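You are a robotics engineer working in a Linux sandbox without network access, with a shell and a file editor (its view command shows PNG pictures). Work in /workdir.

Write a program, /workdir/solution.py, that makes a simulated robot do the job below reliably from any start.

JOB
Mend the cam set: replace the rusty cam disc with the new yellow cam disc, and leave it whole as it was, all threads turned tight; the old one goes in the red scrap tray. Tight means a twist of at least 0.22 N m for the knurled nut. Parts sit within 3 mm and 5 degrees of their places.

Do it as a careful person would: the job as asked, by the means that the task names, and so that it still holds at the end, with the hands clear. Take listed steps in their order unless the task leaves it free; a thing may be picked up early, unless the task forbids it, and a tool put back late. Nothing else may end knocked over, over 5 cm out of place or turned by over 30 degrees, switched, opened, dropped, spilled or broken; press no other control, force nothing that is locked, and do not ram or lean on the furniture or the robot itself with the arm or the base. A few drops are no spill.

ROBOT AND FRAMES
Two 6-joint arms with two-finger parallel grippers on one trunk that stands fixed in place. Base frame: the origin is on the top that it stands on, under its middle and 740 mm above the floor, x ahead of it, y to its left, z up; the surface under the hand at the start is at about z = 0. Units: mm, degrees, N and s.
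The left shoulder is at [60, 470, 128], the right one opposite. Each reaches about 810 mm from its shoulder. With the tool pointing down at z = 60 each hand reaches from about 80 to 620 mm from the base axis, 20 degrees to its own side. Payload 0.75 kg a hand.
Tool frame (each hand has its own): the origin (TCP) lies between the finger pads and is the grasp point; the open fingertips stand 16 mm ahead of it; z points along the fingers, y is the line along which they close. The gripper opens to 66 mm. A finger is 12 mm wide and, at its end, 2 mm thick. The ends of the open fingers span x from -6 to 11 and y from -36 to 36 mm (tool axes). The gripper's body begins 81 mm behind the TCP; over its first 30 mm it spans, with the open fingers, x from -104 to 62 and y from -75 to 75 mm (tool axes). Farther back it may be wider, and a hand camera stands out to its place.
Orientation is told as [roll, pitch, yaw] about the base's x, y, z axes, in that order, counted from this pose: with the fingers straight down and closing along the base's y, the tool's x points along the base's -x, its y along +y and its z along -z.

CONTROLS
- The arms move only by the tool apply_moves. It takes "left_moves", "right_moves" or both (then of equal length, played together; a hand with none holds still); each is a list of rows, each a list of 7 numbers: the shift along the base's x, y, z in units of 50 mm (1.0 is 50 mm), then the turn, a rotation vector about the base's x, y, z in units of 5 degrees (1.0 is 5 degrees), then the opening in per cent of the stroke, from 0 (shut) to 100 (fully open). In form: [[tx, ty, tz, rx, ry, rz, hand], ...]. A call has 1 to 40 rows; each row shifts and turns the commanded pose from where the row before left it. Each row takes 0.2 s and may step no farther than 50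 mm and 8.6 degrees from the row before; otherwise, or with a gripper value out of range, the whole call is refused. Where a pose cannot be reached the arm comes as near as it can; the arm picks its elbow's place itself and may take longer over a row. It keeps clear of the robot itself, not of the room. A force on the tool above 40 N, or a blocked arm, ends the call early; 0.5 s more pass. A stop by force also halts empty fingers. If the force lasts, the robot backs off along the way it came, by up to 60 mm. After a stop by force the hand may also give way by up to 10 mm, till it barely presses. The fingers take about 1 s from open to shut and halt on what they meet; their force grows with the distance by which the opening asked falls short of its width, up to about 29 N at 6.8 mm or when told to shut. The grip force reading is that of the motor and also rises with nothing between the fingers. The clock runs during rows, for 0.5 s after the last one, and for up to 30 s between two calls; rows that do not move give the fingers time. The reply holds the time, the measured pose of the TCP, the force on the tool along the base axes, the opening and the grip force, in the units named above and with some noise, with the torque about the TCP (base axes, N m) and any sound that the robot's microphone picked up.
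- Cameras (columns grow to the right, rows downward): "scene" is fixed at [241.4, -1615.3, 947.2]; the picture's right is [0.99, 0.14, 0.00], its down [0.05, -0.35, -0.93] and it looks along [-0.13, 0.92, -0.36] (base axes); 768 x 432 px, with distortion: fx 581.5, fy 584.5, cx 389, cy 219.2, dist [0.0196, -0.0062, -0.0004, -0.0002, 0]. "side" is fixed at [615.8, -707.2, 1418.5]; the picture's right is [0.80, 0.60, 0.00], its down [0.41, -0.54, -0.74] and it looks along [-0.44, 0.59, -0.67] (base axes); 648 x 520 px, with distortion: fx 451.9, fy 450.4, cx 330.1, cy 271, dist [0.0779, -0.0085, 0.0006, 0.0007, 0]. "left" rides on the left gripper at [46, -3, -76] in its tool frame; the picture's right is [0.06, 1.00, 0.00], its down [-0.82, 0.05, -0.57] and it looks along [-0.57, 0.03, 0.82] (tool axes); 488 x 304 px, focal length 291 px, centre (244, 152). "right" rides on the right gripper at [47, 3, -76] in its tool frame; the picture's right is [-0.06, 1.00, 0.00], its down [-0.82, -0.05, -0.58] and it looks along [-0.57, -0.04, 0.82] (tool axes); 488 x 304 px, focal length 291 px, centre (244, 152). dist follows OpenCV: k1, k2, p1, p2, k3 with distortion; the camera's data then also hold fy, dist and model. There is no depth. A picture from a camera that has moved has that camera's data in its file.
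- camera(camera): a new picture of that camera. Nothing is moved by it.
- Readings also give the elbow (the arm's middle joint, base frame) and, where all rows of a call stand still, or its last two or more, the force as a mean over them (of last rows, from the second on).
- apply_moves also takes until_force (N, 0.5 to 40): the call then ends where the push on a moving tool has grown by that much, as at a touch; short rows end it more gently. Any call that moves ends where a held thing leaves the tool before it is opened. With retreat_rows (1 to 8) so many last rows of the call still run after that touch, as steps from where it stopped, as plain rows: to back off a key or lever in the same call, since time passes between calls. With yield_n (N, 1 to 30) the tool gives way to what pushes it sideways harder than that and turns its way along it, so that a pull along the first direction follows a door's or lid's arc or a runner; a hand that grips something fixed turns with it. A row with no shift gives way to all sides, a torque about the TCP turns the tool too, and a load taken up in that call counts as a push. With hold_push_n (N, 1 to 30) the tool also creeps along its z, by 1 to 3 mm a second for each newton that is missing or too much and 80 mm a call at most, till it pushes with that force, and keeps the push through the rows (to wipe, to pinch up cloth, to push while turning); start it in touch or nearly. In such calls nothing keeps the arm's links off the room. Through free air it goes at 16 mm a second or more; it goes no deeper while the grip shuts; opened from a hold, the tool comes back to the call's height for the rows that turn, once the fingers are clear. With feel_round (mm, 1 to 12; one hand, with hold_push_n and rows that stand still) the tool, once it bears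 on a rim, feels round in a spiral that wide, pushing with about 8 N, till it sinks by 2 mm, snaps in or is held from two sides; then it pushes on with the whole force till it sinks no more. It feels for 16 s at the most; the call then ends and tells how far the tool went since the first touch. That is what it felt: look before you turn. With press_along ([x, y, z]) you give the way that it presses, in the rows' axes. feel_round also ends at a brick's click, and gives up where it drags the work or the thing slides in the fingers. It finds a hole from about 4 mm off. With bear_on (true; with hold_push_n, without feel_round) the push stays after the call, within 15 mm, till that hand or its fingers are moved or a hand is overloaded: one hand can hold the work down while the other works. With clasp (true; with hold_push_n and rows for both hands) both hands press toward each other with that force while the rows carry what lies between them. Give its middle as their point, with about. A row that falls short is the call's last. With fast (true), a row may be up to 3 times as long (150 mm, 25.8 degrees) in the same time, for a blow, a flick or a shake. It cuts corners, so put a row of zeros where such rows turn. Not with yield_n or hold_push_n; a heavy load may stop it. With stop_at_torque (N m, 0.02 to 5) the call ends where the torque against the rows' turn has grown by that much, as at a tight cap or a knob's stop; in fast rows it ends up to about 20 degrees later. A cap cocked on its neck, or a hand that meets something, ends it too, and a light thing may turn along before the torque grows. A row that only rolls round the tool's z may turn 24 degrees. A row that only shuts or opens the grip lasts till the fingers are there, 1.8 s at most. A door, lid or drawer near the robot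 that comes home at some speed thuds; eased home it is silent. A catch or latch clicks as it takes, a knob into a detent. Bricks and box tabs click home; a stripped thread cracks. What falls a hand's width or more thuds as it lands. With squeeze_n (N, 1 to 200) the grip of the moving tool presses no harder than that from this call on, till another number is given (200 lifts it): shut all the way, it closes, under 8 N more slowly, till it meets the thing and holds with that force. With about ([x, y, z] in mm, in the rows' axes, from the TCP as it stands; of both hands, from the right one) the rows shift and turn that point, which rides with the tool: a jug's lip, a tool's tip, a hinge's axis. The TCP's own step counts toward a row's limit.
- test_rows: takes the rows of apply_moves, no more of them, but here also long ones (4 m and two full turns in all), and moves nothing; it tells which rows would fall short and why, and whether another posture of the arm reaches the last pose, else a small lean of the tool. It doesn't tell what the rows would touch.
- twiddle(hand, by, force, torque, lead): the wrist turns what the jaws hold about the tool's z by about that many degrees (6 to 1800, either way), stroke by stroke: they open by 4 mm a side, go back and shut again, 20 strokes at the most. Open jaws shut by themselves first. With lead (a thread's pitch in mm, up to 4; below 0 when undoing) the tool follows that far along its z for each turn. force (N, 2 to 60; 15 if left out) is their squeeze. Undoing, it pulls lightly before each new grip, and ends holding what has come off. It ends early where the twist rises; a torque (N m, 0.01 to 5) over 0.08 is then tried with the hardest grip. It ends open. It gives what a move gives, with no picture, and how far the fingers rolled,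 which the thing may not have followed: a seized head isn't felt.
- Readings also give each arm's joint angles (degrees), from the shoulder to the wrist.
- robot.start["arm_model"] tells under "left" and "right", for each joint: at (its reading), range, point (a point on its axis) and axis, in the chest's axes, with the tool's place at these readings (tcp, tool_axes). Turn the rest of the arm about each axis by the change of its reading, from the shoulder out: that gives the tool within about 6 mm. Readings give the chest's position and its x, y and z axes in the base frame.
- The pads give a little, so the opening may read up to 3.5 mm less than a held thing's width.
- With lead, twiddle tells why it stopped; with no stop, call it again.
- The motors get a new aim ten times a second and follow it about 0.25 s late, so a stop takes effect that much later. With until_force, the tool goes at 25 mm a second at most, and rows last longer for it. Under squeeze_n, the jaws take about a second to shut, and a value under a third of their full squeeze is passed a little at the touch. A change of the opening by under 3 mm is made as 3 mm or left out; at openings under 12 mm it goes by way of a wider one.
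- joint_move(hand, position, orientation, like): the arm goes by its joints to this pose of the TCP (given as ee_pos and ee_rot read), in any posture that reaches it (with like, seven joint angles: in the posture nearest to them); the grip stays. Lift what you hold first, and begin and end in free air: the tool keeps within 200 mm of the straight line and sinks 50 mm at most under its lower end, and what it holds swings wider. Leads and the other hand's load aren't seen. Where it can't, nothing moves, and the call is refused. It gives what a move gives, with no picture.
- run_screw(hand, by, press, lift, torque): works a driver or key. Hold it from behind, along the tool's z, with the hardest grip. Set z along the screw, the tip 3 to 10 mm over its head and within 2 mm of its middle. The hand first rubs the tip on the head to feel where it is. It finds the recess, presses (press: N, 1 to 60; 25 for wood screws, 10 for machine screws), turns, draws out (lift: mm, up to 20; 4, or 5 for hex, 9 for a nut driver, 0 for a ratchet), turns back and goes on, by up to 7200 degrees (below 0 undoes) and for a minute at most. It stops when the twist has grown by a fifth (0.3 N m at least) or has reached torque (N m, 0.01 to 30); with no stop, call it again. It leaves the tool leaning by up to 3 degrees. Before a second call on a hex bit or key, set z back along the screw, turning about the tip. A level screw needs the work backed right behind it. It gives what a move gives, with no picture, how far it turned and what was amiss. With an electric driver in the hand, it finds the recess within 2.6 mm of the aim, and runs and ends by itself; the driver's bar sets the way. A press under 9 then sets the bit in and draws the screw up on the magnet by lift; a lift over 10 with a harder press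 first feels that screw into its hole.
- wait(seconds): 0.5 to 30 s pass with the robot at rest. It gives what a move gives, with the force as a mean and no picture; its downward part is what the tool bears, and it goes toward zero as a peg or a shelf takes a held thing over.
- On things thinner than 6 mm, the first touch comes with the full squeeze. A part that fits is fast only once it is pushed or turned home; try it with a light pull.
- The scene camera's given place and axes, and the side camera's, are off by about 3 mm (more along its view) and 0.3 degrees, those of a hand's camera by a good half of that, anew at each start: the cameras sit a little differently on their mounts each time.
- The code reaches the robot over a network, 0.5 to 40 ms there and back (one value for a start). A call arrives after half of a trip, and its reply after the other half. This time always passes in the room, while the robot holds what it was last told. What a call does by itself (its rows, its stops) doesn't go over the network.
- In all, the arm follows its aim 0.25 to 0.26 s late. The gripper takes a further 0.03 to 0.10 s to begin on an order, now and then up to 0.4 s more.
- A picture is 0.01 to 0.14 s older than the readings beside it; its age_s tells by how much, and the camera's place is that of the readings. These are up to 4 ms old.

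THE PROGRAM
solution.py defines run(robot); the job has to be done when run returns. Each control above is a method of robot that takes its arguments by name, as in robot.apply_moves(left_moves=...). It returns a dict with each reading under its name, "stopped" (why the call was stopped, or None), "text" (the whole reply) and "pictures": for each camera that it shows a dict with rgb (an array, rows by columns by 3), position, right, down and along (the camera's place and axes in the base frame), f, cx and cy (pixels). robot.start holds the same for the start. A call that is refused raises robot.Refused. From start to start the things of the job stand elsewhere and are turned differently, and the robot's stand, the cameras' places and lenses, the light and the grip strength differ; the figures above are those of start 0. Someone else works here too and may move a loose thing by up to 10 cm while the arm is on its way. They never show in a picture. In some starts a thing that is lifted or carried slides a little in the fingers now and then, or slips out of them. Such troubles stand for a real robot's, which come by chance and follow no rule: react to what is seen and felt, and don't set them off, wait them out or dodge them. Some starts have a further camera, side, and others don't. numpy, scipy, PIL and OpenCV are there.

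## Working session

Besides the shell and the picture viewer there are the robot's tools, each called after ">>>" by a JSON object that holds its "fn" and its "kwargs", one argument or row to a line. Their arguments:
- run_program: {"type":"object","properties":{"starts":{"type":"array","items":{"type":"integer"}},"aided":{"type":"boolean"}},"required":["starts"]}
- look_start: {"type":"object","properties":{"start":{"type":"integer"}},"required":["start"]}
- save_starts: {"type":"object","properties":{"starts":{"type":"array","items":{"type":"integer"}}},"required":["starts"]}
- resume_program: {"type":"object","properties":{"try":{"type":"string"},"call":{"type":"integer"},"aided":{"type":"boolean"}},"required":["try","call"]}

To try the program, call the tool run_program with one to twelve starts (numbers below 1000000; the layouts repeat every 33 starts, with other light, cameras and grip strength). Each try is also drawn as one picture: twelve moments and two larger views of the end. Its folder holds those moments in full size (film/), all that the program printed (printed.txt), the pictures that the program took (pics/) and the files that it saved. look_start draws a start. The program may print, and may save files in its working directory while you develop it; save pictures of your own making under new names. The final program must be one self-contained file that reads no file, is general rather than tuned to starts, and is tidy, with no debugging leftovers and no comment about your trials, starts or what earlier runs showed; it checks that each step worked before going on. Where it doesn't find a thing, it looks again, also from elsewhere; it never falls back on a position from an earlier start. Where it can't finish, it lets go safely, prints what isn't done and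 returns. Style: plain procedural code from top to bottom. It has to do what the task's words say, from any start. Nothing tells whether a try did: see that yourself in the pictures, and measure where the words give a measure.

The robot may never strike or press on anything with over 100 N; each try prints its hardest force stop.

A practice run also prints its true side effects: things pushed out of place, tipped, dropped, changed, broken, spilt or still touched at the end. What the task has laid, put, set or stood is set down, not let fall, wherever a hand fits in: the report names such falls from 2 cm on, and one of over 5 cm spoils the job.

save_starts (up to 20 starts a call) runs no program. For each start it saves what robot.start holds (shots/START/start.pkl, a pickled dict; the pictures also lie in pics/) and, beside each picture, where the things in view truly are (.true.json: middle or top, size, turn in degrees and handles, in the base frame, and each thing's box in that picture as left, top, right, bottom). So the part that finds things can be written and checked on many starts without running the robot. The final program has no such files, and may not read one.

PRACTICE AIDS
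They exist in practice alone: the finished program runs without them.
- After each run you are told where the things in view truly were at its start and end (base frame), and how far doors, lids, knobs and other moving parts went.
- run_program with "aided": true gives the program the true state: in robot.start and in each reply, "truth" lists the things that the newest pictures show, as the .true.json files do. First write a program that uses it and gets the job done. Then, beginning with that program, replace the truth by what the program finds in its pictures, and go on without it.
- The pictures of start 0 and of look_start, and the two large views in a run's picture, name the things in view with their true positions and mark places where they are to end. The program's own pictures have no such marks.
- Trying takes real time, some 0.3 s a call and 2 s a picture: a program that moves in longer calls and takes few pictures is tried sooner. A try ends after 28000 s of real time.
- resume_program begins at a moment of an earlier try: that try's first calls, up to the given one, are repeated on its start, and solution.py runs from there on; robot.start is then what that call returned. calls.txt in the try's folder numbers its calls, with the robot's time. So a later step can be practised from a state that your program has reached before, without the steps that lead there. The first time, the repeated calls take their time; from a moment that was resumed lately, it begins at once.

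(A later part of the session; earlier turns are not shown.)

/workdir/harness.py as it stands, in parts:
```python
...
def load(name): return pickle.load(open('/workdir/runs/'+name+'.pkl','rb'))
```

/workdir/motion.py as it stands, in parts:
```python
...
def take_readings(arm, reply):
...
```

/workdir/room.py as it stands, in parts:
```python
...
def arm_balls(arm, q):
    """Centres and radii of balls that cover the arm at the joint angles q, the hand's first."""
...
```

```bash
cd /workdir && head -c 7000 runs/024_start58/log.txt | cut -c1-260; echo ......; python tmp/tr.py 024_start58 1 22 | cut -c1-260; cat tmp/tr.py
```

```text
== 0 find the things call 0 t=0
    size_up S=[350.  70.] L=[183.6  227.07  39.96] T=[530. 280.  48.] Y=[330. -45.]
   [1 t=2.1 apply_moves] ['right hand out of reach, approached as far as the arm can: row 3 (row 3: joint 5 at its end (1 is at the shoulder); short by 9.0 mm and 0.0 degrees)'] 
    learn_from right False n=17 links=0 e=[ 0. -0. -0.  0.  0. -0.] [0.   0.   1.51]
    learn_from right False n=25 links=0 e=[-0. -0. -0.  0.  0. -0.] [0.   0.   1.47]
    learn_from right True n=33 links=8 e=[-0.    0.19 -0.01  1.16 -0.76 -1.3 ] [-0.27 -0.09  1.51]
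    learn_from right True n=36 links=24 e=[-0.    0.02  0.43  1.05 -1.35 -1.51] [-0.01  0.4   1.36]
    learn_from left False n=23 links=0 e=[-0.  0. -0. -0. -0. -0.] [-0.  -0.  -1.3]
    learn_from left False n=9 links=0 e=[-0. -0.  0.  0.  0.  0.] [-0.    0.   -1.33]
    learn_from left False n=18 links=0 e=[ 0. -0. -0. -0.  0.  0.] [ 0.    0.   -1.22]
    learn_from left True n=18 links=8 e=[ 0.   -0.02  0.08 -0.16 -0.4  -1.83] [-0.35 -0.2  -1.22]
    size_up S=[335.  80.] L=[180.1 226.5  40. ] T=[530. 285.  42.] Y=[325. -40.]
== 1 measure the cam set call 27 t=30.4
    learn_from left True n=31 links=13 e=[ 0.    0.2  -0.07 -0.09 -0.29 -1.81] [-0.89 -0.13 -1.18]
    learn_from left True n=29 links=17 e=[-0.    0.4  -0.29 -0.05 -0.12 -1.83] [-0.42  0.51 -1.17]
    learn_from left True n=34 links=23 e=[-0.    0.42 -0.36 -0.06 -0.   -1.84] [-0.39  0.68 -1.2 ]
    learn_from left True n=32 links=19 e=[ 0.    0.4  -0.37 -0.05  0.05 -1.85] [-0.41  0.71 -1.17]
    match_shape #11 nut 0.67 [347.  83. 114.] yaw 0
    fit_part nut [347.51  83.09 112.75] yaw -0.0 q=0.96
    match_shape #11 red 0.45 [346.76  83.09  92.  ] yaw 44
    fit_part red [347.05  83.26  92.  ] yaw 46.2 q=1.00
    size_up S=[347.51  83.09] L=[181.05 227.84  39.95] T=[530. 280.  42.] Y=[325. -40.]
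== 2 unscrew the nut call 39 t=49.8
    turn_about_shaft -203->97 now 96 stop=False twist=-0.09 op=32.8 undone=0.00 z=120.0
    turn_about_shaft -203->97 now 95 stop=False twist=-0.10 op=32.5 undone=0.83 z=121.5
    turn_about_shaft -203->97 now 95 stop=False twist=-0.07 op=32.8 undone=1.67 z=122.8
    turn_about_shaft -203->97 now 96 stop=False twist=-0.12 op=32.8 undone=2.50 z=125.1
    turn_about_shaft -203->97 now 96 stop=False twist=-0.04 op=32.8 undone=3.33 z=124.8
    turn_about_shaft -203->97 now 96 stop=False twist=-0.11 op=32.8 undone=4.17 z=126.0
    turn_about_shaft -203->97 now 96 stop=False twist=-0.07 op=32.8 undone=5.00 z=127.9
    feel_down f=5 h=0.2 xy=[-0.52 -0.08]
    spot_part #12 nut r14 d=[-0.07 -0.3  -0.  ] yaw=0.0 tilt=0.0 q=0.82
    park left at [410.33 171.6 ]
== 3 take off the thrust collar call 87 t=140.0
    shut_on True w=38.8 op=36.8 d=[-0.04 -0.45  0.29]
    feel_down f=5 h=-0.0 xy=[-0.12  2.41]
    spot_part #13 collar r14 d=[-0.    2.48  0.  ] yaw=0.0 tilt=0.0 q=0.93
    park left at [206.92  17.51]
== 4 take off the red cam disc call 101 t=159.9
    shut_on True w=49.7 op=48.5 d=[0.03 0.34 0.45]
   [113 t=179.0 apply_moves] ['left hand out of reach, approached as far as the arm can: row 3 (row 3: the arm would meet the other arm; short by 25.0 mm and 2.0 degrees)'] 
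   [114 t=179.7 apply_moves] ['left hand out of reach, approached as far as the arm can: row 1 (row 1: the arm would meet the other arm; short by 3.0 mm and 0.0 degrees)'] 
   [115 t=180.5 apply_moves] ['left hand out of reach, approached as far as the arm can: row 1 (row 1: the arm would meet the other arm; short by 4.0 mm and 0.0 degrees)'] 
    feel_down f=5 h=110.6 xy=[147.54  72.06]
   [116 t=187.9 apply_moves] ['left hand out of reach, approached as far as the arm can: row 5 (row 5: joint 5 at its end (1 is at the shoulder); short by 27.0 mm and 0.0 degrees)', 'the left wrist leant on something, up to 4 N'] 
    feel_down f=8 h=201.9 xy=[262.59 126.44]
    spot_part #14 red r10 d=[-0.48 -0.42 -0.38] yaw=-0.3 tilt=0.8 q=1.00
red cam disc: something is in the way on the table
   [121 t=192.7 apply_moves] ['left hand out of reach, approached as far as the arm can: row 1 (row 1: the arm is stretched; short by 36.0 mm and 1.0 degrees)'] 
    feel_down f=5 h=194.3 xy=[-35.39 -27.6 ]
   [123 t=194.6 apply_moves] ['left hand out of reach, approached as far as the arm can: row 1 (row 1: joint 5 at its end (1 is at the shoulder); short by 9.0 mm and 0.0 degrees)'] 
    feel_down f=8 h=192.1 xy=[-35.27 -27.52]
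    spot_part #15 red r10 d=[-0.01  0.    0.05] yaw=0.0 tilt=0.2 q=1.00
red cam disc: something is in the way on the table
    feel_down f=5 h=18.1 xy=[-29.27 -17.48]
    feel_down f=8 h=0.9 xy=[-10.11   0.15]
    spot_part #16 red r14 d=[-9.95 -0.57 -0.01] yaw=-0.6 tilt=0.0 q=0.99
    park left at [448.93 381.9 ]
== 5 take off the upper spacer call 135 t=210.6
    shut_on True w=32.4 op=30.2 d=[-0.74 -0.56 -0.67]
   [145 t=224.4 apply_moves] ['left hand out of reach, approached as far as the arm can: row 10 (row 10: the arm would meet the other arm; short by 3.0 mm and 2.0 degrees)'] 
    feel_down f=5 h=-0.6 xy=[-0.91 -0.23]
    spot_part #17 spacer r14 d=[-0.36 -0.11  0.  ] yaw=-0.0 tilt=0.0 q=0.96
    park left at [257.07  16.84]
== 6 take off the green cam disc call 151 t=232.3
   [152 t=233.3 apply_moves] ['left hand out of reach, approached as far as the arm can: row 2 (row 2: the arm would meet the other arm; short by 21.0 mm and 0.0 degrees)'] 
    shut_on True w=43.8 op=43.0 d=[-0.32  0.81 -0.58]
    feel_down f=5 h=-1.2 xy=[-3.3   0.87]
    spot_part #18 green r14 d=[-4.04  1.28 -0.02] yaw=-1.0 tilt=0.0 q=1.00
    park left at [382.66 536.31]
== 7 take off the lower spacer call 164 t=250.4
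    shut_on True w=32.4 op=31.0 d=[-0.63  0.44 -0.8 ]
    feel_down f=5 h=-1.2 xy=[2.31 0.14]
    spot_part #19 spacer r14 d=[ 2.35 -0.25  0.  ] yaw=0.0 tilt=0.0 q=0.96
    park left at [249.32  67.37]
== 8 take off the rusty cam disc call 178 t=269.0
    shut_on True w=51.7 op=50.2 d=[-0.4   0.12 -0.74]
    feel_down f=5 h=-0.5 xy=[ 0.85 -1.05]
    spot_part #20 rusty r14 d=[ 0.62 -1.55  0.02] yaw=1.4 tilt=0.0 q=0.83
    park left at [-152.44   63.91]
== 9 put on the yellow cam disc call 193 t=293.9
    match_shape #21 yellow 0.81 [322. -31.   8.] yaw -75
   [197 t=304.0 apply_moves] ['left hand out of reach, approached as far as the arm can: row 2 (row 2: the arm would meet the other arm; short by 13.0 mm and 3.0 degrees)'] 
    spot_part #22 yellow r29 d=[-0.45 -0.94 -0.  ] yaw=-76.5 tilt=0.0 q=0.82
   [200 t=307.3 apply_moves] ['left hand out of reach, approached as far as the arm can: row 1 (row 1: the arm would meet the other arm; short by 24.0 mm and 5.0 degrees)'] 
    spot_part #23 yellow r14 d=[ 0.32  0.12 -0.  ] yaw=-3.3 tilt=0.0 q=0.73
   [203 t=309.5 apply_moves] ['left hand out of reach, approached as far as the arm can: row 3 (row 3: the arm would meet the other arm; short by 19.0 mm and 4.0 degrees)'] 
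   [204 t=310.2 apply_moves] ['left hand out of reach, approached as far as the arm can: row 1 (row 1: the arm would meet the other arm; short by 1
......
1 2.1 rise r 4 cmd [-12.7 -25.1  52.3] rot [ 2.2 -1.1 -0. ] g100 got [0. 0. 0.] z 295.2 rpy [ 0.6 -0.1  0.6] F [-0.5 -1.7 -0.9] op 66.0 0.1  LIM
2 4.7 follow r 10 cmd [  30.9 -330.6    9.8] rot [-3.8  7.4 21.3] g100 got [  33.5 -330.6   20.2] z 315.4 rpy [ 0.3  7.6 21.7] F [3.8 2.  2.9] op 66.0 0.0  LIM
3 5.7 look r 1 cmd [0. 0. 0.] rot [0. 0. 0.] g0 got [-0.6 -0.4 -0.6] z 314.8 rpy [ 0.3  7.6 21.8] F [3.9 2.3 3.2] op 66.0 0.0  
5 7.5 follow r 6 cmd [-84.   84.6  -6.4] rot [ 4.5 -5.9 38.5] g100 got [-85.   82.3  -6.8] z 308.0 rpy [ 0.2  0.2 60. ] F [3.5 3.1 3.1] op 66.0 0.0  LIM
6 8.5 look r 1 cmd [0. 0. 0.] rot [0. 0. 0.] g0 got [ 0.1  0.  -0.2] z 307.8 rpy [ 0.2  0.2 60. ] F [2.  3.1 3.1] op 66.0 0.1  
8 10.6 follow r 7 cmd [-123.4   19.    -1.1] rot [-6.5  0.6 48.3] g100 got [-124.8   20.8    0. ] z 307.8 rpy [  0.    6.2 108.2] F [0.3 1.8 2.8] op 66.0 0.2  LIM
9 11.6 look r 1 cmd [0. 0. 0.] rot [0. 0. 0.] g0 got [ 0.1 -0.2  0. ] z 307.8 rpy [  0.    6.3 108.2] F [1.5 1.8 2.3] op 66.0 0.1  
11 14.1 follow r 9 cmd [ 63.5 120.    3. ] rot [ -5.9   2.7 -58.5] g100 got [ 59.6 117.5   0.3] z 308.1 rpy [ 0.4 12.  50.9] F [-2.1 -5.4 -4.1] op 66.0 0.0  LIM
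12 15.1 look r 1 cmd [0. 0. 0.] rot [0. 0. 0.] g0 got [-0.1  0.5 -0.5] z 307.6 rpy [ 0.5 12.3 51. ] F [-2.1 -4.9 -4. ] op 66.0 0.1  
14 16.6 rise l 4 cmd [ 0.7 -0.5 54.9] rot [-0.8 -1.  -0. ] g100 got [ 0.   0.6 54.6] z 316.8 rpy [ 0.2 -0.1 -0.2] F [-4.5  3.  -5.3] op 66.0 0.1  LIM
15 18.7 follow r 8 cmd [115.3  97.8 -12. ] rot [  3.2 -11.5 -52.1] g100 got [114.1  99.5 -13.4] z 294.2 rpy [-2.1  1.2 -1.4] F [-3.1 -5.2 -3.2] op 66.0 0.1  LIM
16 20.0 follow l 4 cmd [-22.3 114.6  -3.9] rot [  1.8   7.4 -21.6] g100 got [-19.3 109.9  -3.8] z 313.2 rpy [ -0.4   7.1 -21.6] F [ 4.4 -2.1  3.7] op 66.0 0.0  LIM
17 21.0 look l 1 cmd [0. 0. 0.] rot [0. 0. 0.] g0 got [-1.4  0.6 -0.7] z 312.5 rpy [ -0.6   7.2 -22. ] F [ 3.6 -2.7  3.5] op 66.0 0.0  
19 22.9 follow l 6 cmd [-83.1 -83.9  -3.5] rot [ -4.3  -6.1 -38.9] g100 got [-82.3 -83.2  -1.7] z 310.8 rpy [ -0.1   0.1 -60.2] F [ 2.1 -2.3  3.2] op 66.0 0.1  LIM
20 23.9 look l 1 cmd [0. 0. 0.] rot [0. 0. 0.] g0 got [ 0.   0.  -0.2] z 310.6 rpy [  0.   -0.1 -60.4] F [ 3.1 -3.2  3.6] op 66.0 0.1  
22 25.9 follow l 7 cmd [-122.4  -18.2   -1.9] rot [  6.4   0.4 -47.9] g100 got [-122.9  -18.     0.6] z 311.2 rpy [  -0.2    6.  -108.3] F [ 0.9 -3.1  2.9] op 66.0 0.1  LIM
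import sys; sys.path.insert(0,'/workdir')
from harness import *
np.set_printoptions(precision=1,suppress=True,linewidth=220)
run,a,b=sys.argv[1],int(sys.argv[2]),int(sys.argv[3]); prev={}
for n,name,kw,r,who in load(run+'/trace'):
    side='left' if 'left_moves' in kw else 'right' if 'right_moves' in kw else side
    rows=np.array(kw.get(side+'_moves',[[0]*7]),float); p=np.array(r[side+'_ee_pos'])
    if a<=n<=b: print(n,'%.1f'%r['time'],who[0][:9],side[0],len(rows),'cmd',rows[:,:3].sum(0)*50,'rot',rows[:,3:6].sum(0)*5,'g%.0f'%rows[-1,6],'got',p-prev.get(side,p),'z',p[2],'rpy',np.array(r[side+'_ee_rot']),'F',np.array(r[side+'_contact_force']),'op',r[side+'_opening'],r[side+'_grip_force'],'S' if r['stopped'] else '', 'LIM' if 'joints allow' in r['text'] else '')
    prev={s:np.array(r[s+'_ee_pos']) for s in('left','right')}
```

```bash
cd /workdir && grep -v "learn_from" runs/024_start59/log.txt | cut -c1-220 | head -70; ls runs/024_start59
```

```text
== 0 find the things call 0 t=0
    size_up S=[ 355. -130.] L=[ 221.08 -280.36  143.44] T=[130.  80. 138.] Y=[445. -45.]
    size_up S=[350. -95.] L=[ 220.58 -279.78  143.9 ] T=[150.  70. 138.] Y=[460. -45.]
== 1 measure the cam set call 27 t=31.1
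    match_shape #11 nut 0.74 [ 347.  -108.5  114. ] yaw 0
    fit_part nut [ 346.78 -107.19  113.11] yaw -0.0 q=0.93
    match_shape #11 red 0.48 [ 346.78 -107.19   92.  ] yaw 140
    fit_part red [ 346.53 -107.44   92.2 ] yaw 137.7 q=0.99
    size_up S=[ 346.78 -107.19] L=[ 220.85 -280.53  143.68] T=[150.  70. 138.] Y=[460. -50.]
== 2 unscrew the nut call 39 t=52.6
    turn_about_shaft -98->202 now 201 stop=False twist=-0.10 op=32.7 undone=0.00 z=120.4
    turn_about_shaft -98->202 now 201 stop=False twist=-0.11 op=33.0 undone=0.83 z=122.9
    turn_about_shaft -98->202 now 202 stop=False twist=-0.10 op=32.7 undone=1.67 z=123.0
    turn_about_shaft -98->202 now 201 stop=False twist=-0.09 op=32.7 undone=2.50 z=124.6
    turn_about_shaft -98->202 now 200 stop=False twist=-0.14 op=33.0 undone=3.33 z=124.0
    turn_about_shaft -98->202 now 201 stop=False twist=-0.12 op=32.7 undone=4.17 z=126.3
    turn_about_shaft -98->202 now 201 stop=False twist=-0.07 op=32.7 undone=5.00 z=129.8
knurled nut: the fingers missed it
knurled nut: the fingers missed it
knurled nut: the fingers missed it
knurled nut: the fingers missed it
knurled nut: the fingers missed it
knurled nut: the fingers missed it
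knurled nut: the fingers missed it
calls.txt
end.pkl
film
film.png
log.txt
pics
printed.txt
solution.py
step0.pkl
step1.pkl
step2.pkl
trace.pkl
views.pkl
```

```bash
cd /workdir && python tmp/tr.py 024_start58 108 118 | cut -c1-260; python - <<'E'
import sys; sys.path.insert(0,'/workdir')
from harness import *
from job import *
tr=load('024_start58/trace'); w,n=load('024_start58/step4')
print([ (a['side'],a['home'][0],a['q'],a['shoulder']) for a in w['arms']])
for n,name,kw,r,who in tr:
    if 'would meet the other' in r['text'] or 'other arm' in r['text']:
        for a in w['arms']: take_readings(a,r)
        L,R=w['arms']
        cl,rl=arm_balls(L,L['q']); cr,rr=arm_balls(R,R['q'])
        d=np.linalg.norm(cl[:,None]-cr[None],axis=-1)-rl[:,None]-rr[None]
        i,j=np.unravel_index(d.argmin(),d.shape)
        print(n,who[:3],L['read'][0],R['read'][0],'gap',round(d.min()),i,j,cl[i],cr[j],r['stopped'])
E
```

```text
108 172.7 settle l 2 cmd [-1.2  1.4 -1.6] rot [ 0.2  0.3 -0.2] g94 got [ 0.4 -0.4  0.2] z 103.2 rpy [-0.7  0.5 -5.7] F [-0.1 -1.7 -0.9] op 61.8 0.0  LIM
109 173.6 settle l 2 cmd [-2.2  0.7 -3.5] rot [ 0.9 -0.6  0.1] g94 got [ 1.3  2.2 -2.7] z 100.5 rpy [-0.1  0.  -5.7] F [ 4.1 -5.   0.3] op 61.8 0.1  LIM
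110 174.6 settle l 2 cmd [-0.7 -4.5  5.1] rot [-0.4 -0.5 -0. ] g94 got [-1.8 -1.9  1.8] z 102.3 rpy [ 0.1 -0.1 -5.7] F [-1.5  3.7 -2.1] op 61.8 0.0  LIM
111 176.0 set_finge l 1 cmd [0. 0. 0.] rot [0. 0. 0.] g0 got [-0.5  0.   0.2] z 102.5 rpy [ 0.2 -0.1 -5.7] F [-2.   1.9  0. ] op 48.5 32.8  LIM
112 177.3 rise l 4 cmd [-0.1  2.4 46.4] rot [-0.5 -0.3  0. ] g0 got [-0.6 -0.1 37.8] z 140.3 rpy [ 0.5  0.4 -5.6] F [ 0.   0.6 -3.8] op 48.5 33.0  LIM
113 179.0 follow l 10 cmd [-197.4 -104.9 -113.9] rot [ 3.1  0.1 43.6] g0 got [-46.6 -34.2 -11.8] z 128.5 rpy [ 1.4  3.2 -3. ] F [-4.2  8.4 -2.2] op 48.5 33.0  LIM
114 179.7 feel_down l 40 cmd [-143.6  -74.9 -110.6] rot [-1.1  0.1  0. ] g0 got [-0.4  1.   0.1] z 128.6 rpy [ 1.7  3.4 -2.8] F [-4.6  8.5 -3.6] op 48.5 32.4  LIM
115 180.5 feel_down l 1 cmd [-3.6 -1.8 -2.9] rot [-0.  0. -0.] g0 got [-0.1  0.1  0. ] z 128.6 rpy [ 1.7  3.4 -2.7] F [-5.4  9.5 -4.1] op 48.5 33.3  LIM
116 187.9 feel_down l 40 cmd [18.   9.6 13.8] rot [0.4 0.2 0.3] g0 got [116.   55.5 101.5] z 230.1 rpy [ 1.4  3.6 -2.7] F [-0.5  1.4  0.1] op 48.5 33.3  LIM
117 189.0 feel_down l 5 cmd [-18.   -9.6 -13.8] rot [-0.1  0.  -0. ] g0 got [-0.8 -2.  -9.9] z 220.2 rpy [ 2.   4.2 -2.8] F [-6.9  6.3 -4.6] op 48.5 33.0 S LIM
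118 190.0 look l 1 cmd [0. 0. 0.] rot [0. 0. 0.] g0 got [0. 0. 0.] z 220.2 rpy [ 2.   4.2 -2.8] F [-7.4  7.  -5.1] op 48.5 32.8  
[('left', array([330.2, 256.2, 310. ]), array([ -72.06,   26.68,   83.8 ,    0.12,   68.25, -140.11]), array([ 60.2, 470.1, 127.9])), ('right', array([286. , -23.6, 310. ]), array([ 62.85,  37.77,  18.76,   0.21, 125.88,  64.35]), array([  60.2, -469.9,  127.9]))]
113 ['follow', 'travel', 'park'] [302.3  46.6 128.5] [273.8 -47.  289.3] gap -4 17 6 [313.98  40.08 327.94] [273.78   5.41 337.41] None
114 ['feel_down', 'lower_onto', 'park'] [301.9  47.6 128.6] [273.8 -47.  289.3] gap -4 17 6 [314.24  40.04 327.96] [273.78   5.41 337.41] None
115 ['feel_down', 'lower_onto', 'park'] [301.8  47.7 128.6] [273.8 -47.  289.3] gap -4 17 6 [314.15  40.15 327.96] [273.78   5.41 337.41] None
145 ['follow', 'travel', 'park'] [281.7  26.9  93.9] [275.  -46.5 288.1] gap -23 17 4 [283.37  26.54 293.68] [274.03   1.11 304.48] None
152 ['follow', 'travel', 'go_to'] [257.6  16.7  95.9] [274.9 -46.5 288.1] gap -22 17 4 [255.15  22.92 295.56] [273.92   1.1  304.48] None
197 ['follow', 'travel', 'look_at'] [232.3 -23.9 213.5] [281.5 -49.6 293.8] gap -17 13 6 [271.23 -31.77 342.95] [281.8    1.72 343.1 ] None
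200 ['follow', 'travel', 'go_to'] [234.  -24.6 213.8] [281.8 -50.  294.3] gap -17 13 6 [271.56 -32.37 343.65] [282.02   1.33 343.6 ] None
203 ['settle', 'shut_on', 'pick_up'] [261.7 -26.3 205. ] [280.8 -48.7 291.6] gap -18 12 6 [262.74 -22.56 333.14] [281.21   2.96 340.54] None
204 ['settle', 'shut_on', 'pick_up'] [261.4 -26.6 204.5] [280.7 -48.7 291.5] gap -17 12 6 [262.9  -23.02 332.64] [281.1    2.95 340.44] None
205 ['settle', 'shut_on', 'pick_up'] [261.4 -26.6 204.5] [280.7 -48.7 291.5] gap -17 12 6 [262.9  -23.02 332.64] [281.1    2.95 340.44] None
206 ['settle', 'shut_on', 'pick_up'] [261.4 -26.6 204.5] [280.7 -48.7 291.5] gap -17 12 6 [262.9  -23.02 332.64] [281.1    2.95 340.44] None
208 ['follow', 'travel', 'go_to'] [257.9 -23.8 209.7] [278.5 -47.4 291.7] gap -19 12 6 [261.38 -21.84 337.85] [278.7    4.08 340.8 ] None
214 ['follow', 'travel', 'look_at'] [207.2   5.1 219.5] [248.3 -28.5 296.6] gap -17 12 6 [225.06  -5.28 346.18] [245.09  20.88 347.62] None
217 ['follow', 'travel', 'go_to'] [199.4   1.4 213.1] [249.7 -30.7 291.1] gap -17 13 6 [250.91 -14.96 337.48] [246.5   19.98 340.82] stopped in row 3 (left hand): the force on the tool passed its limit at 40 N (the readings are from after the stop) (hand on the other arm); the commanded pose is now the measured one
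219 ['follow', 'travel', 'go_to'] [200.2  10.4 229.7] [255.7 -32.4 304.1] gap -15 13 6 [256.7  -19.72 349.38] [252.57  16.15 355.98] None
222 ['settle', 'shut_on', 'pick_up'] [200.1  10.4 229.6] [255.7 -32.4 304. ] gap -15 13 6 [256.8  -19.8  349.17] [252.57  16.15 355.88] None
223 ['settle', 'shut_on', 'pick_up'] [200.1  10.4 229.6] [255.7 -32.4 304. ] gap -15 13 6 [256.8  -19.8  349.17] [252.57  16.15 355.88] None
224 ['settle', 'shut_on', 'pick_up'] [200.1  10.4 229.6] [255.7 -32.4 304. ] gap -15 13 6 [256.8  -19.8  349.17] [252.57  16.15 355.88] None
225 ['settle', 'shut_on', 'pick_up'] [200.1  10.4 229.6] [255.7 -32.4 304. ] gap -15 13 6 [256.8  -19.8  349.17] [252.57  16.15 355.88] None
227 ['follow', 'travel', 'go_to'] [200.1  10.4 229.6] [255.7 -32.4 304. ] gap -15 13 6 [256.8  -19.8  349.17] [252.57  16.15 355.88] None
230 ['settle', 'shut_on', 'pick_up'] [200.1  10.4 229.6] [255.7 -32.4 304. ] gap -15 13 6 [256.8  -19.8  349.17] [252.57  16.15 355.88] None
231 ['settle', 'shut_on', 'pick_up'] [200.1  10.4 229.6] [255.7 -32.4 304. ] gap -15 13 6 [256.8  -19.8  349.17] [252.57  16.15 355.88] None
232 ['settle', 'shut_on', 'pick_up'] [200.1  10.4 229.6] [255.7 -32.4 304. ] gap -15 13 6 [256.8  -19.8  349.17] [252.57  16.15 355.88] None
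233 ['settle', 'shut_on', 'pick_up'] [200.1  10.4 229.6] [255.7 -32.4 304. ] gap -15 13 6 [256.8  -19.8  349.17] [252.57  16.15 355.88] None
235 ['follow', 'travel', 'go_to'] [200.1  10.4 229.6] [255.7 -32.4 304. ] gap -15 13 6 [256.8  -19.8  349.17] [252.57  16.15 355.88] None
238 ['settle', 'shut_on', 'pick_up'] [200.1  10.4 229.6] [255.7 -32.4 304. ] gap -15 13 6 [256.8  -19.8  349.17] [252.57  16.15 355.88] None
239 ['settle', 'shut_on', 'pick_up'] [200.1  10.4 229.6] [255.7 -32.4 303.9] gap -15 13 6 [256.74 -19.9  349.17] [252.57  16.15 355.78] None
240 ['settle', 'shut_on', 'pick_up'] [200.1  10.4 229.6] [255.7 -32.4 303.9] gap -15 13 6 [256.74 -19.9  349.17] [252.57  16.15 355.78] None
241 ['settle', 'shut_on', 'pick_up'] [200.1  10.4 229.6] [255.7 -32.4 303.9] gap -15 13 6 [256.74 -19.9  349.17] [252.57  16.15 355.78] None
243 ['follow', 'travel', 'go_to'] [200.   10.4 229.6] [255.7 -32.4 303.9] gap -15 13 6 [256.64 -19.9  349.17] [252.57  16.15 355.78] None
246 ['settle', 'shut_on', 'pick_up'] [200.   10.4 229.6] [255.7 -32.4 303.9] gap -15 13 6 [256.64 -19.9  349.17] [252.57  16.15 355.78] None
247 ['settle', 'shut_on', 'pick_up'] [200.   10.4 229.6] [255.7 -32.4 303.9] gap -15 13 6 [256.64 -19.9  349.17] [252.57  16.15 355.78] None
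248 ['settle', 'shut_on', 'pick_up'] [200.   10.4 229.6] [255.7 -32.4 303.9] gap -15 13 6 [256.64 -19.9  349.17] [252.57  16.15 355.78] None
249 ['settle', 'shut_on', 'pick_up'] [200.   10.4 229.6] [255.7 -32.4 303.9] gap -15 13 6 [256.64 -19.9  349.17] [252.57  16.15 355.78] None
251 ['follow', 'travel', 'go_to'] [200.   10.4 229.6] [255.7 -32.4 303.9] gap -15 13 6 [256.64 -19.9  349.17] [252.57  16.15 355.78] None
254 ['settle', 'shut_on', 'pick_up'] [200.   10.4 229.6] [255.7 -32.4 303.9] gap -15 13 6 [256.64 -19.9  349.17] [252.57  16.15 355.78] None
255 ['settle', 'shut_on', 'pick_up'] [200.   10.4 229.6] [255.7 -32.4 303.9] gap -15 13 6 [256.64 -19.9  349.17] [252.57  16.15 355.78] None
256 ['settle', 'shut_on', 'pick_up'] [200.   10.4 229.6] [255.7 -32.4 303.9] gap -15 13 6 [256.64 -19.9  349.17] [252.57  16.15 355.78] None
257 ['settle', 'shut_on', 'pick_up'] [200.   10.4 229.6] [255.7 -32.4 303.9] gap -15 13 6 [256.64 -19.9  349.17] [252.57  16.15 355.78] None
259 ['follow', 'travel', 'go_to'] [173.9  21.8 228.5] [249.2 -24.1 294.1] gap -15 13 6 [249.55 -10.93 336.45] [246.09  24.85 345.51] stopped in row 4 (left hand): the force on the tool passed its limit at 40 N (the readings are from after the stop) (hand on the other arm); the commanded pose is now the measured one
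261 ['follow', 'travel', 'go_to'] [133.5  38.4 233.9] [235.9 -10.3 287.6] gap -13 13 6 [229.91   2.26 322.73] [232.15  37.77 339.66] stopped in row 5 (left hand): the force on the tool passed its limit at 40 N (the readings are from after the stop) (hand on the other arm); the commanded pose is now the measured one
263 ['follow', 'travel', 'go_to'] [133.9  38.9 233.8] [237.8  -1.4 282.4] gap -9 12 14 [201.81  15.62 340.62] [191.26  -6.1  368.25] None
264 ['follow', 'travel', 'go_to'] [133.5  42.4 234.1] [238.5   0.2 282.2] gap -8 12 14 [202.38  17.73 340.  ] [191.61  -5.01 367.84] None
```

```bash
cd /workdir && python tmp/tr.py 024_start59 62 95 | cut -c1-260; cat runs/024_start59/printed.txt | head -30
```

```text
62 95.9 settle r 2 cmd [0.4 0.5 2.3] rot [-0.  -0.1  0.5] g70 got [-0.1 -0.1  0. ] z 124.0 rpy [   0.6   -0.1 -101.2] F [1.  1.2 1.4] op 45.9 0.1  LIM
63 96.8 set_finge r 1 cmd [0. 0. 0.] rot [0. 0. 0.] g0 got [-0.8 -0.4 -0.2] z 123.8 rpy [   0.4   -0.2 -101.2] F [-0.7 -1.1  0.5] op 32.7 32.7  LIM
64 100.1 turn_abou r 14 cmd [-1.1 -0.6  1.5] rot [ -7.1  -4.5 300.2] g0 got [ 0.5 -0.7  1.1] z 124.9 rpy [  -0.3    0.4 -161.7] F [-0.1 -0.4 -3.9] op 32.7 32.8  LIM
65 101.4 set_finge r 1 cmd [0. 0. 0.] rot [0. 0. 0.] g70 got [-0.6 -0.8  0. ] z 124.9 rpy [  -0.2    0.2 -161.4] F [-1.5 -1.8 -1.8] op 46.5 0.1  LIM
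66 104.8 turn_abou r 14 cmd [-0.2 -0.2  3.1] rot [   6.8    4.6 -300.3] g70 got [-1.3 -1.7  2.4] z 127.3 rpy [   0.1   -0.8 -100.2] F [-1.6 -1.9 -0.7] op 46.5 0.0  LIM
67 105.7 settle r 2 cmd [ 0.9  0.9 -9.4] rot [-0.3  0.3 -0.7] g70 got [ 1.5  2.  -3.2] z 124.1 rpy [   0.3   -0.4 -101.3] F [-1.  -0.6  0.8] op 46.5 0.1  LIM
68 106.6 set_finge r 1 cmd [0. 0. 0.] rot [0. 0. 0.] g0 got [-0.1  0.  -0.8] z 123.3 rpy [   0.2   -0.6 -101.4] F [-2.1 -2.7  0.8] op 33.0 32.6  LIM
69 109.9 turn_abou r 14 cmd [-0.7 -0.7  7.6] rot [ -6.8  -5.4 300.3] g0 got [-0.5  0.1  1. ] z 124.3 rpy [  -0.1    0.2 -162.4] F [-0.1  0.2 -3.8] op 33.0 33.1  LIM
70 110.8 set_finge r 1 cmd [0. 0. 0.] rot [0. 0. 0.] g70 got [-1.4 -1.7  0.2] z 124.5 rpy [   0.2   -0.2 -161.6] F [-0.6  0.3 -0.6] op 45.9 0.1  LIM
71 114.1 turn_abou r 14 cmd [-0.2 -0.2  3.1] rot [   6.8    4.6 -300.3] g70 got [ 0.2 -1.3  4.4] z 128.9 rpy [   0.1   -1.  -101.3] F [-2.  -3.4 -1.5] op 45.9 0.0  LIM
72 115.0 settle r 2 cmd [ 0.9  1.5 -9.3] rot [-0.1  0.3  0.5] g70 got [ 2.2  3.4 -4.3] z 124.6 rpy [   0.3   -0.4 -101.7] F [-1.3 -1.3  1.9] op 45.9 0.0  LIM
73 115.9 settle r 2 cmd [1.  0.7 8.2] rot [ 0.4 -0.5  0.9] g70 got [ 0.  -1.2  2.8] z 127.4 rpy [   0.2   -0.8 -101.1] F [-3.  -3.9 -1.7] op 45.9 0.1  LIM
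74 116.8 settle r 2 cmd [-1.9 -1.7 -5.1] rot [-0.2  0.5  0.2] g70 got [-0.3  1.5 -0.6] z 126.8 rpy [   0.1   -0.4 -100.4] F [1.8 3.4 2.5] op 45.9 0.1  LIM
75 117.9 set_finge r 1 cmd [0. 0. 0.] rot [0. 0. 0.] g0 got [-0.1  0.1 -1.3] z 125.5 rpy [   0.    -0.4 -100.4] F [1.3 0.3 2.1] op 32.7 33.1  LIM
76 121.2 turn_abou r 14 cmd [0.7 0.5 3.8] rot [ -6.9  -5.5 299.9] g0 got [ 0.  -0.5  1.1] z 126.6 rpy [   0.1    0.2 -161.2] F [1.6 2.4 2.5] op 32.7 33.3  LIM
77 122.2 set_finge r 1 cmd [0. 0. 0.] rot [0. 0. 0.] g70 got [-0.4 -0.4  0.1] z 126.7 rpy [   0.2    0.1 -160.8] F [0.  0.5 0.1] op 45.9 0.1  LIM
78 125.5 turn_abou r 14 cmd [-0.2 -0.2  3.1] rot [   6.8    4.6 -300.3] g70 got [-0.2 -2.5  1.3] z 128.0 rpy [  0.2  -1.  -99.9] F [-1.9 -2.6 -1.8] op 45.9 0.0  LIM
79 126.4 settle r 2 cmd [ 0.5  1.2 -3. ] rot [ 0.5 -0.  -1. ] g70 got [1.6 3.7 0.1] z 128.1 rpy [   0.4    0.2 -101.4] F [2.7 3.2 0.6] op 45.9 0.0  LIM
80 127.3 settle r 2 cmd [-0.4 -1.4  0.1] rot [-0.3  0.2  0.5] g70 got [-0.3 -0.3  0. ] z 128.1 rpy [   0.4    0.1 -101.4] F [1.8 2.5 1.6] op 45.9 0.0  LIM
81 128.2 set_finge r 1 cmd [0. 0. 0.] rot [0. 0. 0.] g0 got [-0.8  0.4  0. ] z 128.1 rpy [   0.3    0.  -101.3] F [3.4 3.5 2.4] op 32.7 33.4  LIM
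82 131.5 turn_abou r 14 cmd [-0.9 -0.6  1.2] rot [ -7.4  -4.8 300.4] g0 got [ 0.2 -1.3  2. ] z 130.1 rpy [  -0.4    0.6 -161.4] F [-0.3 -0.7 -3.3] op 32.7 33.2  LIM
83 132.8 unscrew r 4 cmd [ 1.1  0.8 16. ] rot [ 1.7 -0.7 -0.8] g0 got [-2.6 -1.7  2.8] z 132.9 rpy [  -0.4   -0.4 -161.2] F [-0.2  0.7 -3.4] op 32.7 32.8  LIM
84 133.7 unscrew r 1 cmd [ -2.8  -1.2 -22.7] rot [-1.5  1.   0. ] g0 got [ 0.4  0.9 -3.2] z 129.7 rpy [  -0.9    0.3 -161.2] F [2.3 2.9 7.9] op 32.7 32.7  LIM
85 134.6 set_finge r 1 cmd [0. 0. 0.] rot [0. 0. 0.] g70 got [-0.1 -0.5 -1. ] z 128.7 rpy [  -0.8    0.3 -161.1] F [0.5 0.5 2.5] op 46.5 0.0  LIM
86 138.0 turn_abou r 14 cmd [1.5 0.3 8.9] rot [   6.6    4.4 -299.6] g70 got [ 0.7 -1.2  4.1] z 132.8 rpy [   0.3   -0.6 -100.6] F [-2.3 -3.8 -1.8] op 46.5 0.0  LIM
87 138.9 settle r 2 cmd [ 0.7  1.2 -9.3] rot [-0.2  0.4 -0.3] g70 got [ 1.   1.7 -6.2] z 126.6 rpy [   0.2   -0.7 -101.1] F [-1.3 -1.8  0.7] op 46.5 0.2  LIM
88 139.8 settle r 2 cmd [1.8 2.1 8.3] rot [ 1.  -0.9  0.5] g70 got [ 0.5  0.9 -0.3] z 126.3 rpy [   0.2   -0.4 -101.1] F [-1.3 -1.3 -0.5] op 46.5 0.1  LIM
89 141.2 set_finge r 1 cmd [0. 0. 0.] rot [0. 0. 0.] g0 got [-0.3  0.2  0.2] z 126.5 rpy [   0.1   -0.4 -101. ] F [-2.9 -2.8 -2.9] op 0.0 25.1  LIM
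90 142.7 recover r 1 cmd [0. 0. 0.] rot [0. 0. 0.] g0 got [0. 0. 0.] z 126.5 rpy [   0.1   -0.4 -101. ] F [-2.2 -2.9 -2.1] op 0.0 25.4  
91 143.6 set_finge r 1 cmd [0. 0. 0.] rot [0. 0. 0.] g21 got [ 0.7  0.9 -0.1] z 126.4 rpy [   0.3   -0.1 -101. ] F [ 1.6  2.6 -0.3] op 14.1 0.2  LIM
92 144.5 rise r 2 cmd [-0.4 -0.3 31.5] rot [ 0.8 -0.5 -0.3] g21 got [ 0.2  0.6 24.8] z 151.2 rpy [   0.2    0.  -101.1] F [ 0.3 -0.3 -2.5] op 14.1 0.0  LIM
93 145.2 follow r 1 cmd [ -2.8  -3.7 -13. ] rot [-1.8  1.   0.5] g70 got [-0.6 -2.  -1.4] z 149.8 rpy [   0.2   -0.6 -101. ] F [2.2 2.5 1.4] op 45.9 0.1  LIM
94 146.3 settle r 3 cmd [  0.7   0.9 -27.3] rot [-0.3  0.4 -0. ] g70 got [ -0.4  -0.1 -22.5] z 127.3 rpy [   0.2   -0.6 -100.9] F [0.2 0.8 2.5] op 45.9 0.0  LIM
95 147.6 set_finge r 1 cmd [0. 0. 0.] rot [0. 0. 0.] g0 got [-0.1  0.  -1.1] z 126.2 rpy [   0.2   -0.6 -100.9] F [1.4 2.5 1.4] op 0.0 22.6  LIM
knurled nut: the fingers missed it
knurled nut: the fingers missed it
knurled nut: the fingers missed it
knurled nut: the fingers missed it
knurled nut: the fingers missed it
knurled nut: the fingers missed it
knurled nut: the fingers missed it
== END ok False True calls 130 t 190.6 pics 12 real 312
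```

```bash
cd /workdir && for r in runs/024_* runs/023_start8 runs/021_start12 runs/017_start0; do r=$(basename $r); echo $r; python tmp/tr.py $r 1 130 | grep -B1 -A1 " unscrew " | cut -c1-200; grep turn_about runs/$r/log.txt | grep -v "undone=-" | awk '{print $2,$8}' | head -12 | tail -8 | tr '\n' ' '; echo; done 2>&1 | head -90
```

```text
024_start34
74 119.4 turn_abou r 14 cmd [-0.6 -0.5  5.4] rot [-16.4 -11.1 299.7] g0 got [-0.8 -0.3  0.5] z 127.2 rpy [   1.3    2.4 -133.1] F [-0.6  0.7 -0.4] op 32.7 31.3  LIM
75 120.5 unscrew r 3 cmd [-0.   1.6 13.2] rot [ 1.1  0.1 -1.1] g0 got [-1.  -1.9  3.9] z 131.1 rpy [   1.1    1.8 -133.4] F [-0.3 -0.6 -4.2] op 32.7 31.1  LIM
76 121.3 unscrew r 1 cmd [ -2.1  -3.  -21.4] rot [-1.8  0.3  0.2] g0 got [ 2.3  2.9 -4.3] z 126.8 rpy [   0.9    2.3 -133.5] F [ 0.2 -0.1 11.4] op 32.7 31.1  LIM
77 122.2 set_finge r 1 cmd [0. 0. 0.] rot [0. 0. 0.] g70 got [-0.2  0.1 -3.5] z 123.3 rpy [   1.1    2.  -133.4] F [-0.6  1.7  1.6] op 46.5 0.1  LIM
--
82 132.2 turn_abou r 14 cmd [-0.2 -0.7 -1.7] rot [-17.5 -10.9 299.7] g0 got [-0.6 -0.5  0. ] z 127.7 rpy [   1.8    2.4 -132.2] F [1.3 3.1 0.1] op 32.7 30.9  LIM
83 133.5 unscrew r 4 cmd [ 0.2  1.9 13.4] rot [ 0.8 -0.3 -0.2] g0 got [-0.6 -1.2  7.4] z 135.1 rpy [   1.8    1.9 -132.2] F [-1.1 -0.4 -4.5] op 32.7 30.8  LIM
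84 134.2 rise r 1 cmd [-0.6 -1.4  5.7] rot [-0.4  0.3  0. ] g0 got [-0.3 -0.4  6.5] z 141.6 rpy [   1.8    2.  -132.3] F [ 0.1  0.8 -4.6] op 32.7 30.5  LIM
-73->227 undone=3.33 -73->227 undone=4.17 -73->227 undone=5.00 -73->227 undone=5.83 227->-73 undone=5.20 227->-73 undone=4.37 227->-73 undone=3.54 227->-73 undone=2.71 
024_start35
78 126.2 turn_abou r 14 cmd [-0.4  1.5  4.3] rot [  4.1  -2.7 300.5] g0 got [-0.6  0.3  0.4] z 125.7 rpy [  -0.1   -1.5 -129.8] F [ 0.   2.1 -0.6] op 32.6 32.6  LIM
79 127.5 unscrew r 4 cmd [-0.4  2.1 13.6] rot [ 0.8 -0.  -1.2] g0 got [0.2 0.8 7.2] z 132.9 rpy [  -0.1   -1.5 -129.8] F [ 0.3 -0.6 -4.7] op 32.6 33.2  LIM
80 128.3 rise r 1 cmd [0.1 0.5 6.6] rot [ 0.1 -0.  -0. ] g0 got [-0.2  1.1  6.4] z 139.3 rpy [  -0.1   -1.6 -129.8] F [-0.1  0.3 -3.7] op 32.6 34.0  LIM
-69->231 undone=3.33 -69->231 undone=4.17 -69->231 undone=5.00 231->-69 undone=5.20 231->-69 undone=4.37 231->-69 undone=3.54 231->-69 undone=2.71 231->-69 undone=1.87 
024_start36
74 120.7 turn_abou r 14 cmd [-0.7 -0.9  5.1] rot [  8.9  -9.7 300.2] g0 got [-0.4 -0.3  0.5] z 125.8 rpy [  -1.7   -0.7 -128.7] F [ 0.2  2.7 -1.4] op 32.8 33.1  LIM
75 121.9 unscrew r 3 cmd [-0.7  1.9 13.4] rot [ 0.9 -0.  -0.5] g0 got [-1.4 -1.5  6.3] z 132.1 rpy [  -1.8   -0.8 -128.4] F [ 1.  -0.1 -4.2] op 32.8 32.9  LIM
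76 122.6 rise r 1 cmd [-1.5 -1.7  5.7] rot [-0.   0.1  0.3] g0 got [-1.5 -2.   6.1] z 138.2 rpy [  -1.8   -0.9 -128.5] F [ 0.5  0.6 -3.2] op 32.8 32.9  LIM
-67->233 undone=3.33 -67->233 undone=4.17 -67->233 undone=5.00 233->-67 undone=5.20 233->-67 undone=4.37 233->-67 undone=3.54 233->-67 undone=2.70 233->-67 undone=1.87 
024_start37
72 115.8 turn_abou r 14 cmd [-0.5 -1.2  1.5] rot [  6.2  -3.5 300.5] g0 got [ 0.6 -0.6  0.5] z 125.9 rpy [  -1.    -1.1 -127.6] F [ 1.8  6.3 -2.2] op 32.9 30.5  LIM
73 117.1 unscrew r 4 cmd [ 0.7  2.5 13.2] rot [ 1.3 -0.1 -1.2] g0 got [-1.1 -1.2  6.6] z 132.5 rpy [  -1.2   -1.4 -127.6] F [ 0.  -0.1 -3.7] op 32.9 30.3  LIM
74 117.8 rise r 1 cmd [-1.2 -1.4  5.8] rot [-0.1  0.3 -0. ] g0 got [-2.  -1.9  5.6] z 138.1 rpy [  -1.5   -1.7 -127.8] F [-0.4  0.5 -4.6] op 32.9 29.9  LIM
-69->231 undone=3.33 -69->231 undone=4.17 -69->231 undone=5.00 231->-69 undone=5.20 231->-69 undone=4.37 231->-69 undone=3.54 231->-69 undone=2.71 231->-69 undone=1.88 
024_start41
74 119.5 turn_abou r 14 cmd [ 0.  -0.3 -1.9] rot [  0.8 -17.1 299.5] g0 got [-1.3  0.8  0.6] z 128.9 rpy [  -2.4    0.3 -146.7] F [-1.3  0.3  2. ] op 32.7 33.0  LIM
75 120.8 unscrew r 4 cmd [ 0.1  1.9 14.4] rot [ 0.9  0.1 -0.9] g0 got [1.5 0.1 7.7] z 136.6 rpy [  -2.6    0.1 -146.9] F [-1.2  0.6 -3.9] op 32.7 32.8  LIM
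76 121.6 rise r 1 cmd [ 1.5 -0.1  4.6] rot [ 0.1  0.3 -0.2] g0 got [ 1.4 -0.4  4.4] z 141.0 rpy [  -2.9   -0.1 -147.4] F [ 0.7 -0.1 -4.2] op 32.7 33.0  LIM
-83->217 undone=3.33 -83->217 undone=4.17 -83->217 undone=5.00 217->-83 undone=5.20 217->-83 undone=4.37 217->-83 undone=3.53 217->-83 undone=2.70 217->-83 undone=1.87 
024_start53
88 133.9 turn_abou r 14 cmd [-0.3  0.6  3.4] rot [ 23.4 -40.9 296.5] g0 got [-0.4 -0.2  0.5] z 134.1 rpy [  -8.    -1.5 -149.3] F [-0.3 -1.7 -2.3] op 32.9 30.4  LIM
89 135.3 unscrew r 4 cmd [ 0.6  1.2 11.9] rot [ 0.4 -0.2 -0.5] g0 got [0.1 0.7 7.1] z 141.2 rpy [  -8.2   -1.4 -148.9] F [-2.1 -2.1 -2.8] op 32.9 31.2  LIM
90 136.0 rise r 1 cmd [0.  0.3 7.6] rot [ 0.4 -0.1  0.3] g0 got [ 0.6  1.2 11.3] z 152.5 rpy [  -8.4   -1.  -148.6] F [-3.5 -4.  -3.3] op 32.9 31.3  LIM
-89->211 undone=3.33 -89->211 undone=4.17 -89->211 undone=5.00 211->-89 undone=5.20 211->-89 undone=4.37 211->-89 undone=3.53 211->-89 undone=2.70 211->-89 undone=1.87 
024_start58
78 129.8 turn_abou l 14 cmd [-1.3  1.7 -0. ] rot [ -5.7   7.2 300. ] g0 got [0.8 0.  0.4] z 128.1 rpy [ 0.1 -0.2 94.2] F [ 2.9 -3.7  0.2] op 32.8 32.4  LIM
79 130.9 unscrew l 3 cmd [ 1.2 -1.3 14.5] rot [-0.6 -0.4 -0.7] g0 got [-0.5 -0.4  8.6] z 136.7 rpy [ 0.4 -0.4 94.2] F [-1.2  0.2 -4.3] op 32.8 32.7  LIM
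80 131.6 rise l 1 cmd [-0.7 -0.1  7.1] rot [-0.   0.2 -0. ] g0 got [-0.5  0.5  5.3] z 142.0 rpy [ 0.4 -0.5 94.2] F [ 0.8 -0.4 -3.5] op 32.8 32.6  LIM
-203->97 undone=0.00 -203->97 undone=0.83 -203->97 undone=1.67 -203->97 undone=2.50 -203->97 undone=3.33 -203->97 undone=4.17 -203->97 undone=5.00 
024_start59
82 131.5 turn_abou r 14 cmd [-0.9 -0.6  1.2] rot [ -7.4  -4.8 300.4] g0 got [ 0.2 -1.3  2. ] z 130.1 rpy [  -0.4    0.6 -161.4] F [-0.3 -0.7 -3.3] op 32.7 33.2  LIM
83 132.8 unscrew r 4 cmd [ 1.1  0.8 16. ] rot [ 1.7 -0.7 -0.8] g0 got [-2.6 -1.7  2.8] z 132.9 rpy [  -0.4   -0.4 -161.2] F [-0.2  0.7 -3.4] op 32.7 32.8  LIM
84 133.7 unscrew r 1 cmd [ -2.8  -1.2 -22.7] rot [-1.5  1.   0. ] g0 got [ 0.4  0.9 -3.2] z 129.7 rpy [  -0.9    0.3 -161.2] F [2.3 2.9 7.9] op 32.7 32.7  LIM
85 134.6 set_finge r 1 cmd [0. 0. 0.] rot [0. 0. 0.] g70 got [-0.1 -0.5 -1. ] z 128.7 rpy [  -0.8    0.3 -161.1] F [0.5 0.5 2.5] op 46.5 0.0  LIM
-98->202 undone=0.00 -98->202 undone=0.83 -98->202 undone=1.67 -98->202 undone=2.50 -98->202 undone=3.33 -98->202 undone=4.17 -98->202 undone=5.00 
024_start61
83 128.5 turn_abou r 14 cmd [-0.3  0.2  3.5] rot [ -6.1  -2.4 300.4] g0 got [ 0.2 -0.8  1.4] z 127.1 rpy [   0.9   -0.4 -151.4] F [-1.4 -1.8  0.3] op 33.2 32.9  LIM
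84 129.9 unscrew r 4 cmd [ 1.   1.  13.3] rot [ 0.7 -0.3 -1.1] g0 got [-0.8 -1.1  5.1] z 132.2 rpy [   1.1   -0.8 -151.7] F [ 0.  -0.9 -3.6] op 33.2 32.7  LIM
85 130.6 rise r 1 cmd [-1.1 -1.5  8.5] rot [ 0.1 -0.  -0.3] g0 got [-0.8 -1.1  6.4] z 138.6 rpy [   1.2   -1.  -151.7] F [ 0.7  0.4 -4.3] op 33.2 33.1  LIM
-93->207 undone=3.33 -93->207 undone=4.17 -93->207 undone=5.00 207->-93 undone=5.20 207->-93 undone=4.37 207->-93 undone=3.54 207->-93 undone=2.71 207->-93 undone=1.87 
024_start62
74 122.0 turn_abou r 14 cmd [-0.3 -0.6  1.1] rot [ -3.  -25.8 299.3] g0 got [-0.3 -0.3  0.5] z 131.1 rpy [  -3.2    1.7 -149.2] F [ 0.   0.1 -2.3] op 33.1 33.1  LIM
75 123.4 unscrew r 4 cmd [ 0.7  1.2 14.8] rot [ 1.  -0.4 -0.8] g0 got [-0.9 -0.8  5.2] z 136.3 rpy [  -3.2    1.2 -149.2] F [-0.7  0.1 -4.3] op 33.1 33.2  LIM
76 124.1 rise r 1 cmd [-1.  -1.2  6.7] rot [-0.   0.3 -0. ] g0 got [-0.5 -1.   6.7] z 143.0 rpy [  -3.2    1.2 -149.2] F [ 0.8  0.2 -4.4] op 33.1 32.7  LIM
-88->212 undone=0.00 -88->212 undone=0.83 -88->212 undone=1.67 -88->212 undone=2.50 -88->212 undone=3.33 -88->212 undone=4.17 -88->212 undone=5.00 
024_start63
80 130.0 turn_abou r 14 cmd [0.6 0.9 4.7] rot [ -6.6  -8.6 300. ] g0 got [-0.8 -0.1  0.4] z 126.3 rpy [  -0.3    0.1 -152.5] F [-2.  -1.8 -2.6] op 33.0 33.0  LIM
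81 131.2 unscrew r 3 cmd [ 0.7  0.9 13.3] rot [ 1.1 -0.1 -1.3] g0 got [-0.3 -0.6  4.1] z 130.4 rpy [  -0.6   -0.3 -152.8] F [-0.1 -0.9 -3.9] op 33.0 33.4  LIM
82 131.9 unscrew r 1 cmd [ -2.7  -1.3 -24.4] rot [-1.7  0.9  0.4] g0 got [ 0.5  0.3 -4.2] z 126.2 rpy [  -0.6    0.1 -153. ] F [2.7 3.8 9. ] op 33.0 32.8  LIM
83 133.6 set_finge r 1 cmd [0. 0. 0.] rot [0. 0. 0.] g70 got [0.2 0.3 0. ] z 126.2 rpy [  -0.7    0.2 -153. ] F [1.7 3.7 0.8] op 46.2 0.1  LIM
--
87 141.9 turn_abou r 14 cmd [0.5 0.9 4.7] rot [ -6.7  -9.  300.4] g0 got [0.9 0.  0.4] z 127.4 rpy [  -0.3    0.3 -152.1] F [ 1.8  2.5 -0.1] op 32.6 32.8  LIM
88 143.0 unscrew r 3 cmd [ 2.1  1.2 14. ] rot [ 1.1 -0.3 -0.9] g0 got [ 1.1 -0.7  3.8] z 131.2 rpy [  -0.6   -0.1 -152. ] F [-0.6  0.  -4.1] op 32.6 32.1  LIM
89 143.7 unscrew r 1 cmd [ -2.7  -1.4 -16.1] rot [-0.9  0.4  0. ] g0 got [ 1.   0.6 -2.9] z 128.3 rpy [  -0.8    0.6 -152.2] F [2.8 4.6 5.9] op 32.6 32.7  LIM
90 145.5 set_finge r 1 cmd [0. 0. 0.] rot [0. 0. 0.] g70 got [0.1 0.3 0. ] z 128.3 rpy [  -0.9    0.7 -152.2] F [0.8 1.6 0.7] op 45.6 0.0  LIM
--
94 154.2 turn_abou r 14 cmd [0.8 1.5 4.7] rot [ -6.5  -9.2 300.3] g0 got [-1.1  0.6  0.1] z 126.5 rpy [  -0.2    0.1 -152.4] F [-1.2 -2.2 -2.6] op 33.0 33.2  LIM
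95 155.5 unscrew r 3 cmd [ 0.3  0.7 13.2] rot [ 1.  -0.1 -1.2] g0 got [0.  0.1 6. ] z 132.5 rpy [  -0.5   -0.3 -152.8] F [ 0.9 -1.2 -3.6] op 33.0 33.0  LIM
96 156.2 rise r 1 cmd [-0.2 -0.3  8.2] rot [ 0.3  0.4 -0.4] g0 got [-0.4  0.4  5.9] z 138.4 rpy [  -0.8   -0.6 -152.9] F [ 0.3  0.8 -4.3] op 33.0 32.7  LIM
-92->208 undone=3.33 -92->208 undone=4.17 -92->208 undone=5.00 -92->208 undone=5.83 -92->208 undone=6.67 208->-92 undone=5.20 208->-92 undone=4.37 208->-92 undone=3.54 
023_start8
grep: runs/023_start8/log.txt: No such file or directory

021_start12
Traceback (most recent call last):
  File "/workdir/tmp/tr.py", line 5, in <module>
    for n,name,kw,r,who in load(run+'/trace'):
                           ~~~~^^^^^^^^^^^^^^
  File "/workdir/harness.py", line 23, in load
    def load(name): return pickle.load(open('/workdir/runs/'+name+'.pkl','rb'))
                                       ~~~~^^^^^^^^^^^^^^^^^^^^^^^^^^^^^^^^^^^
FileNotFoundError: [Errno 2] No such file or directory: '/workdir/runs/021_start12/trace.pkl'
grep: runs/021_start12/log.txt: No such file or directory

017_start0
Traceback (most recent call last):
  File "/workdir/tmp/tr.py", line 5, in <module>
    for n,name,kw,r,who in load(run+'/trace'):
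                           ~~~~^^^^^^^^^^^^^^
```

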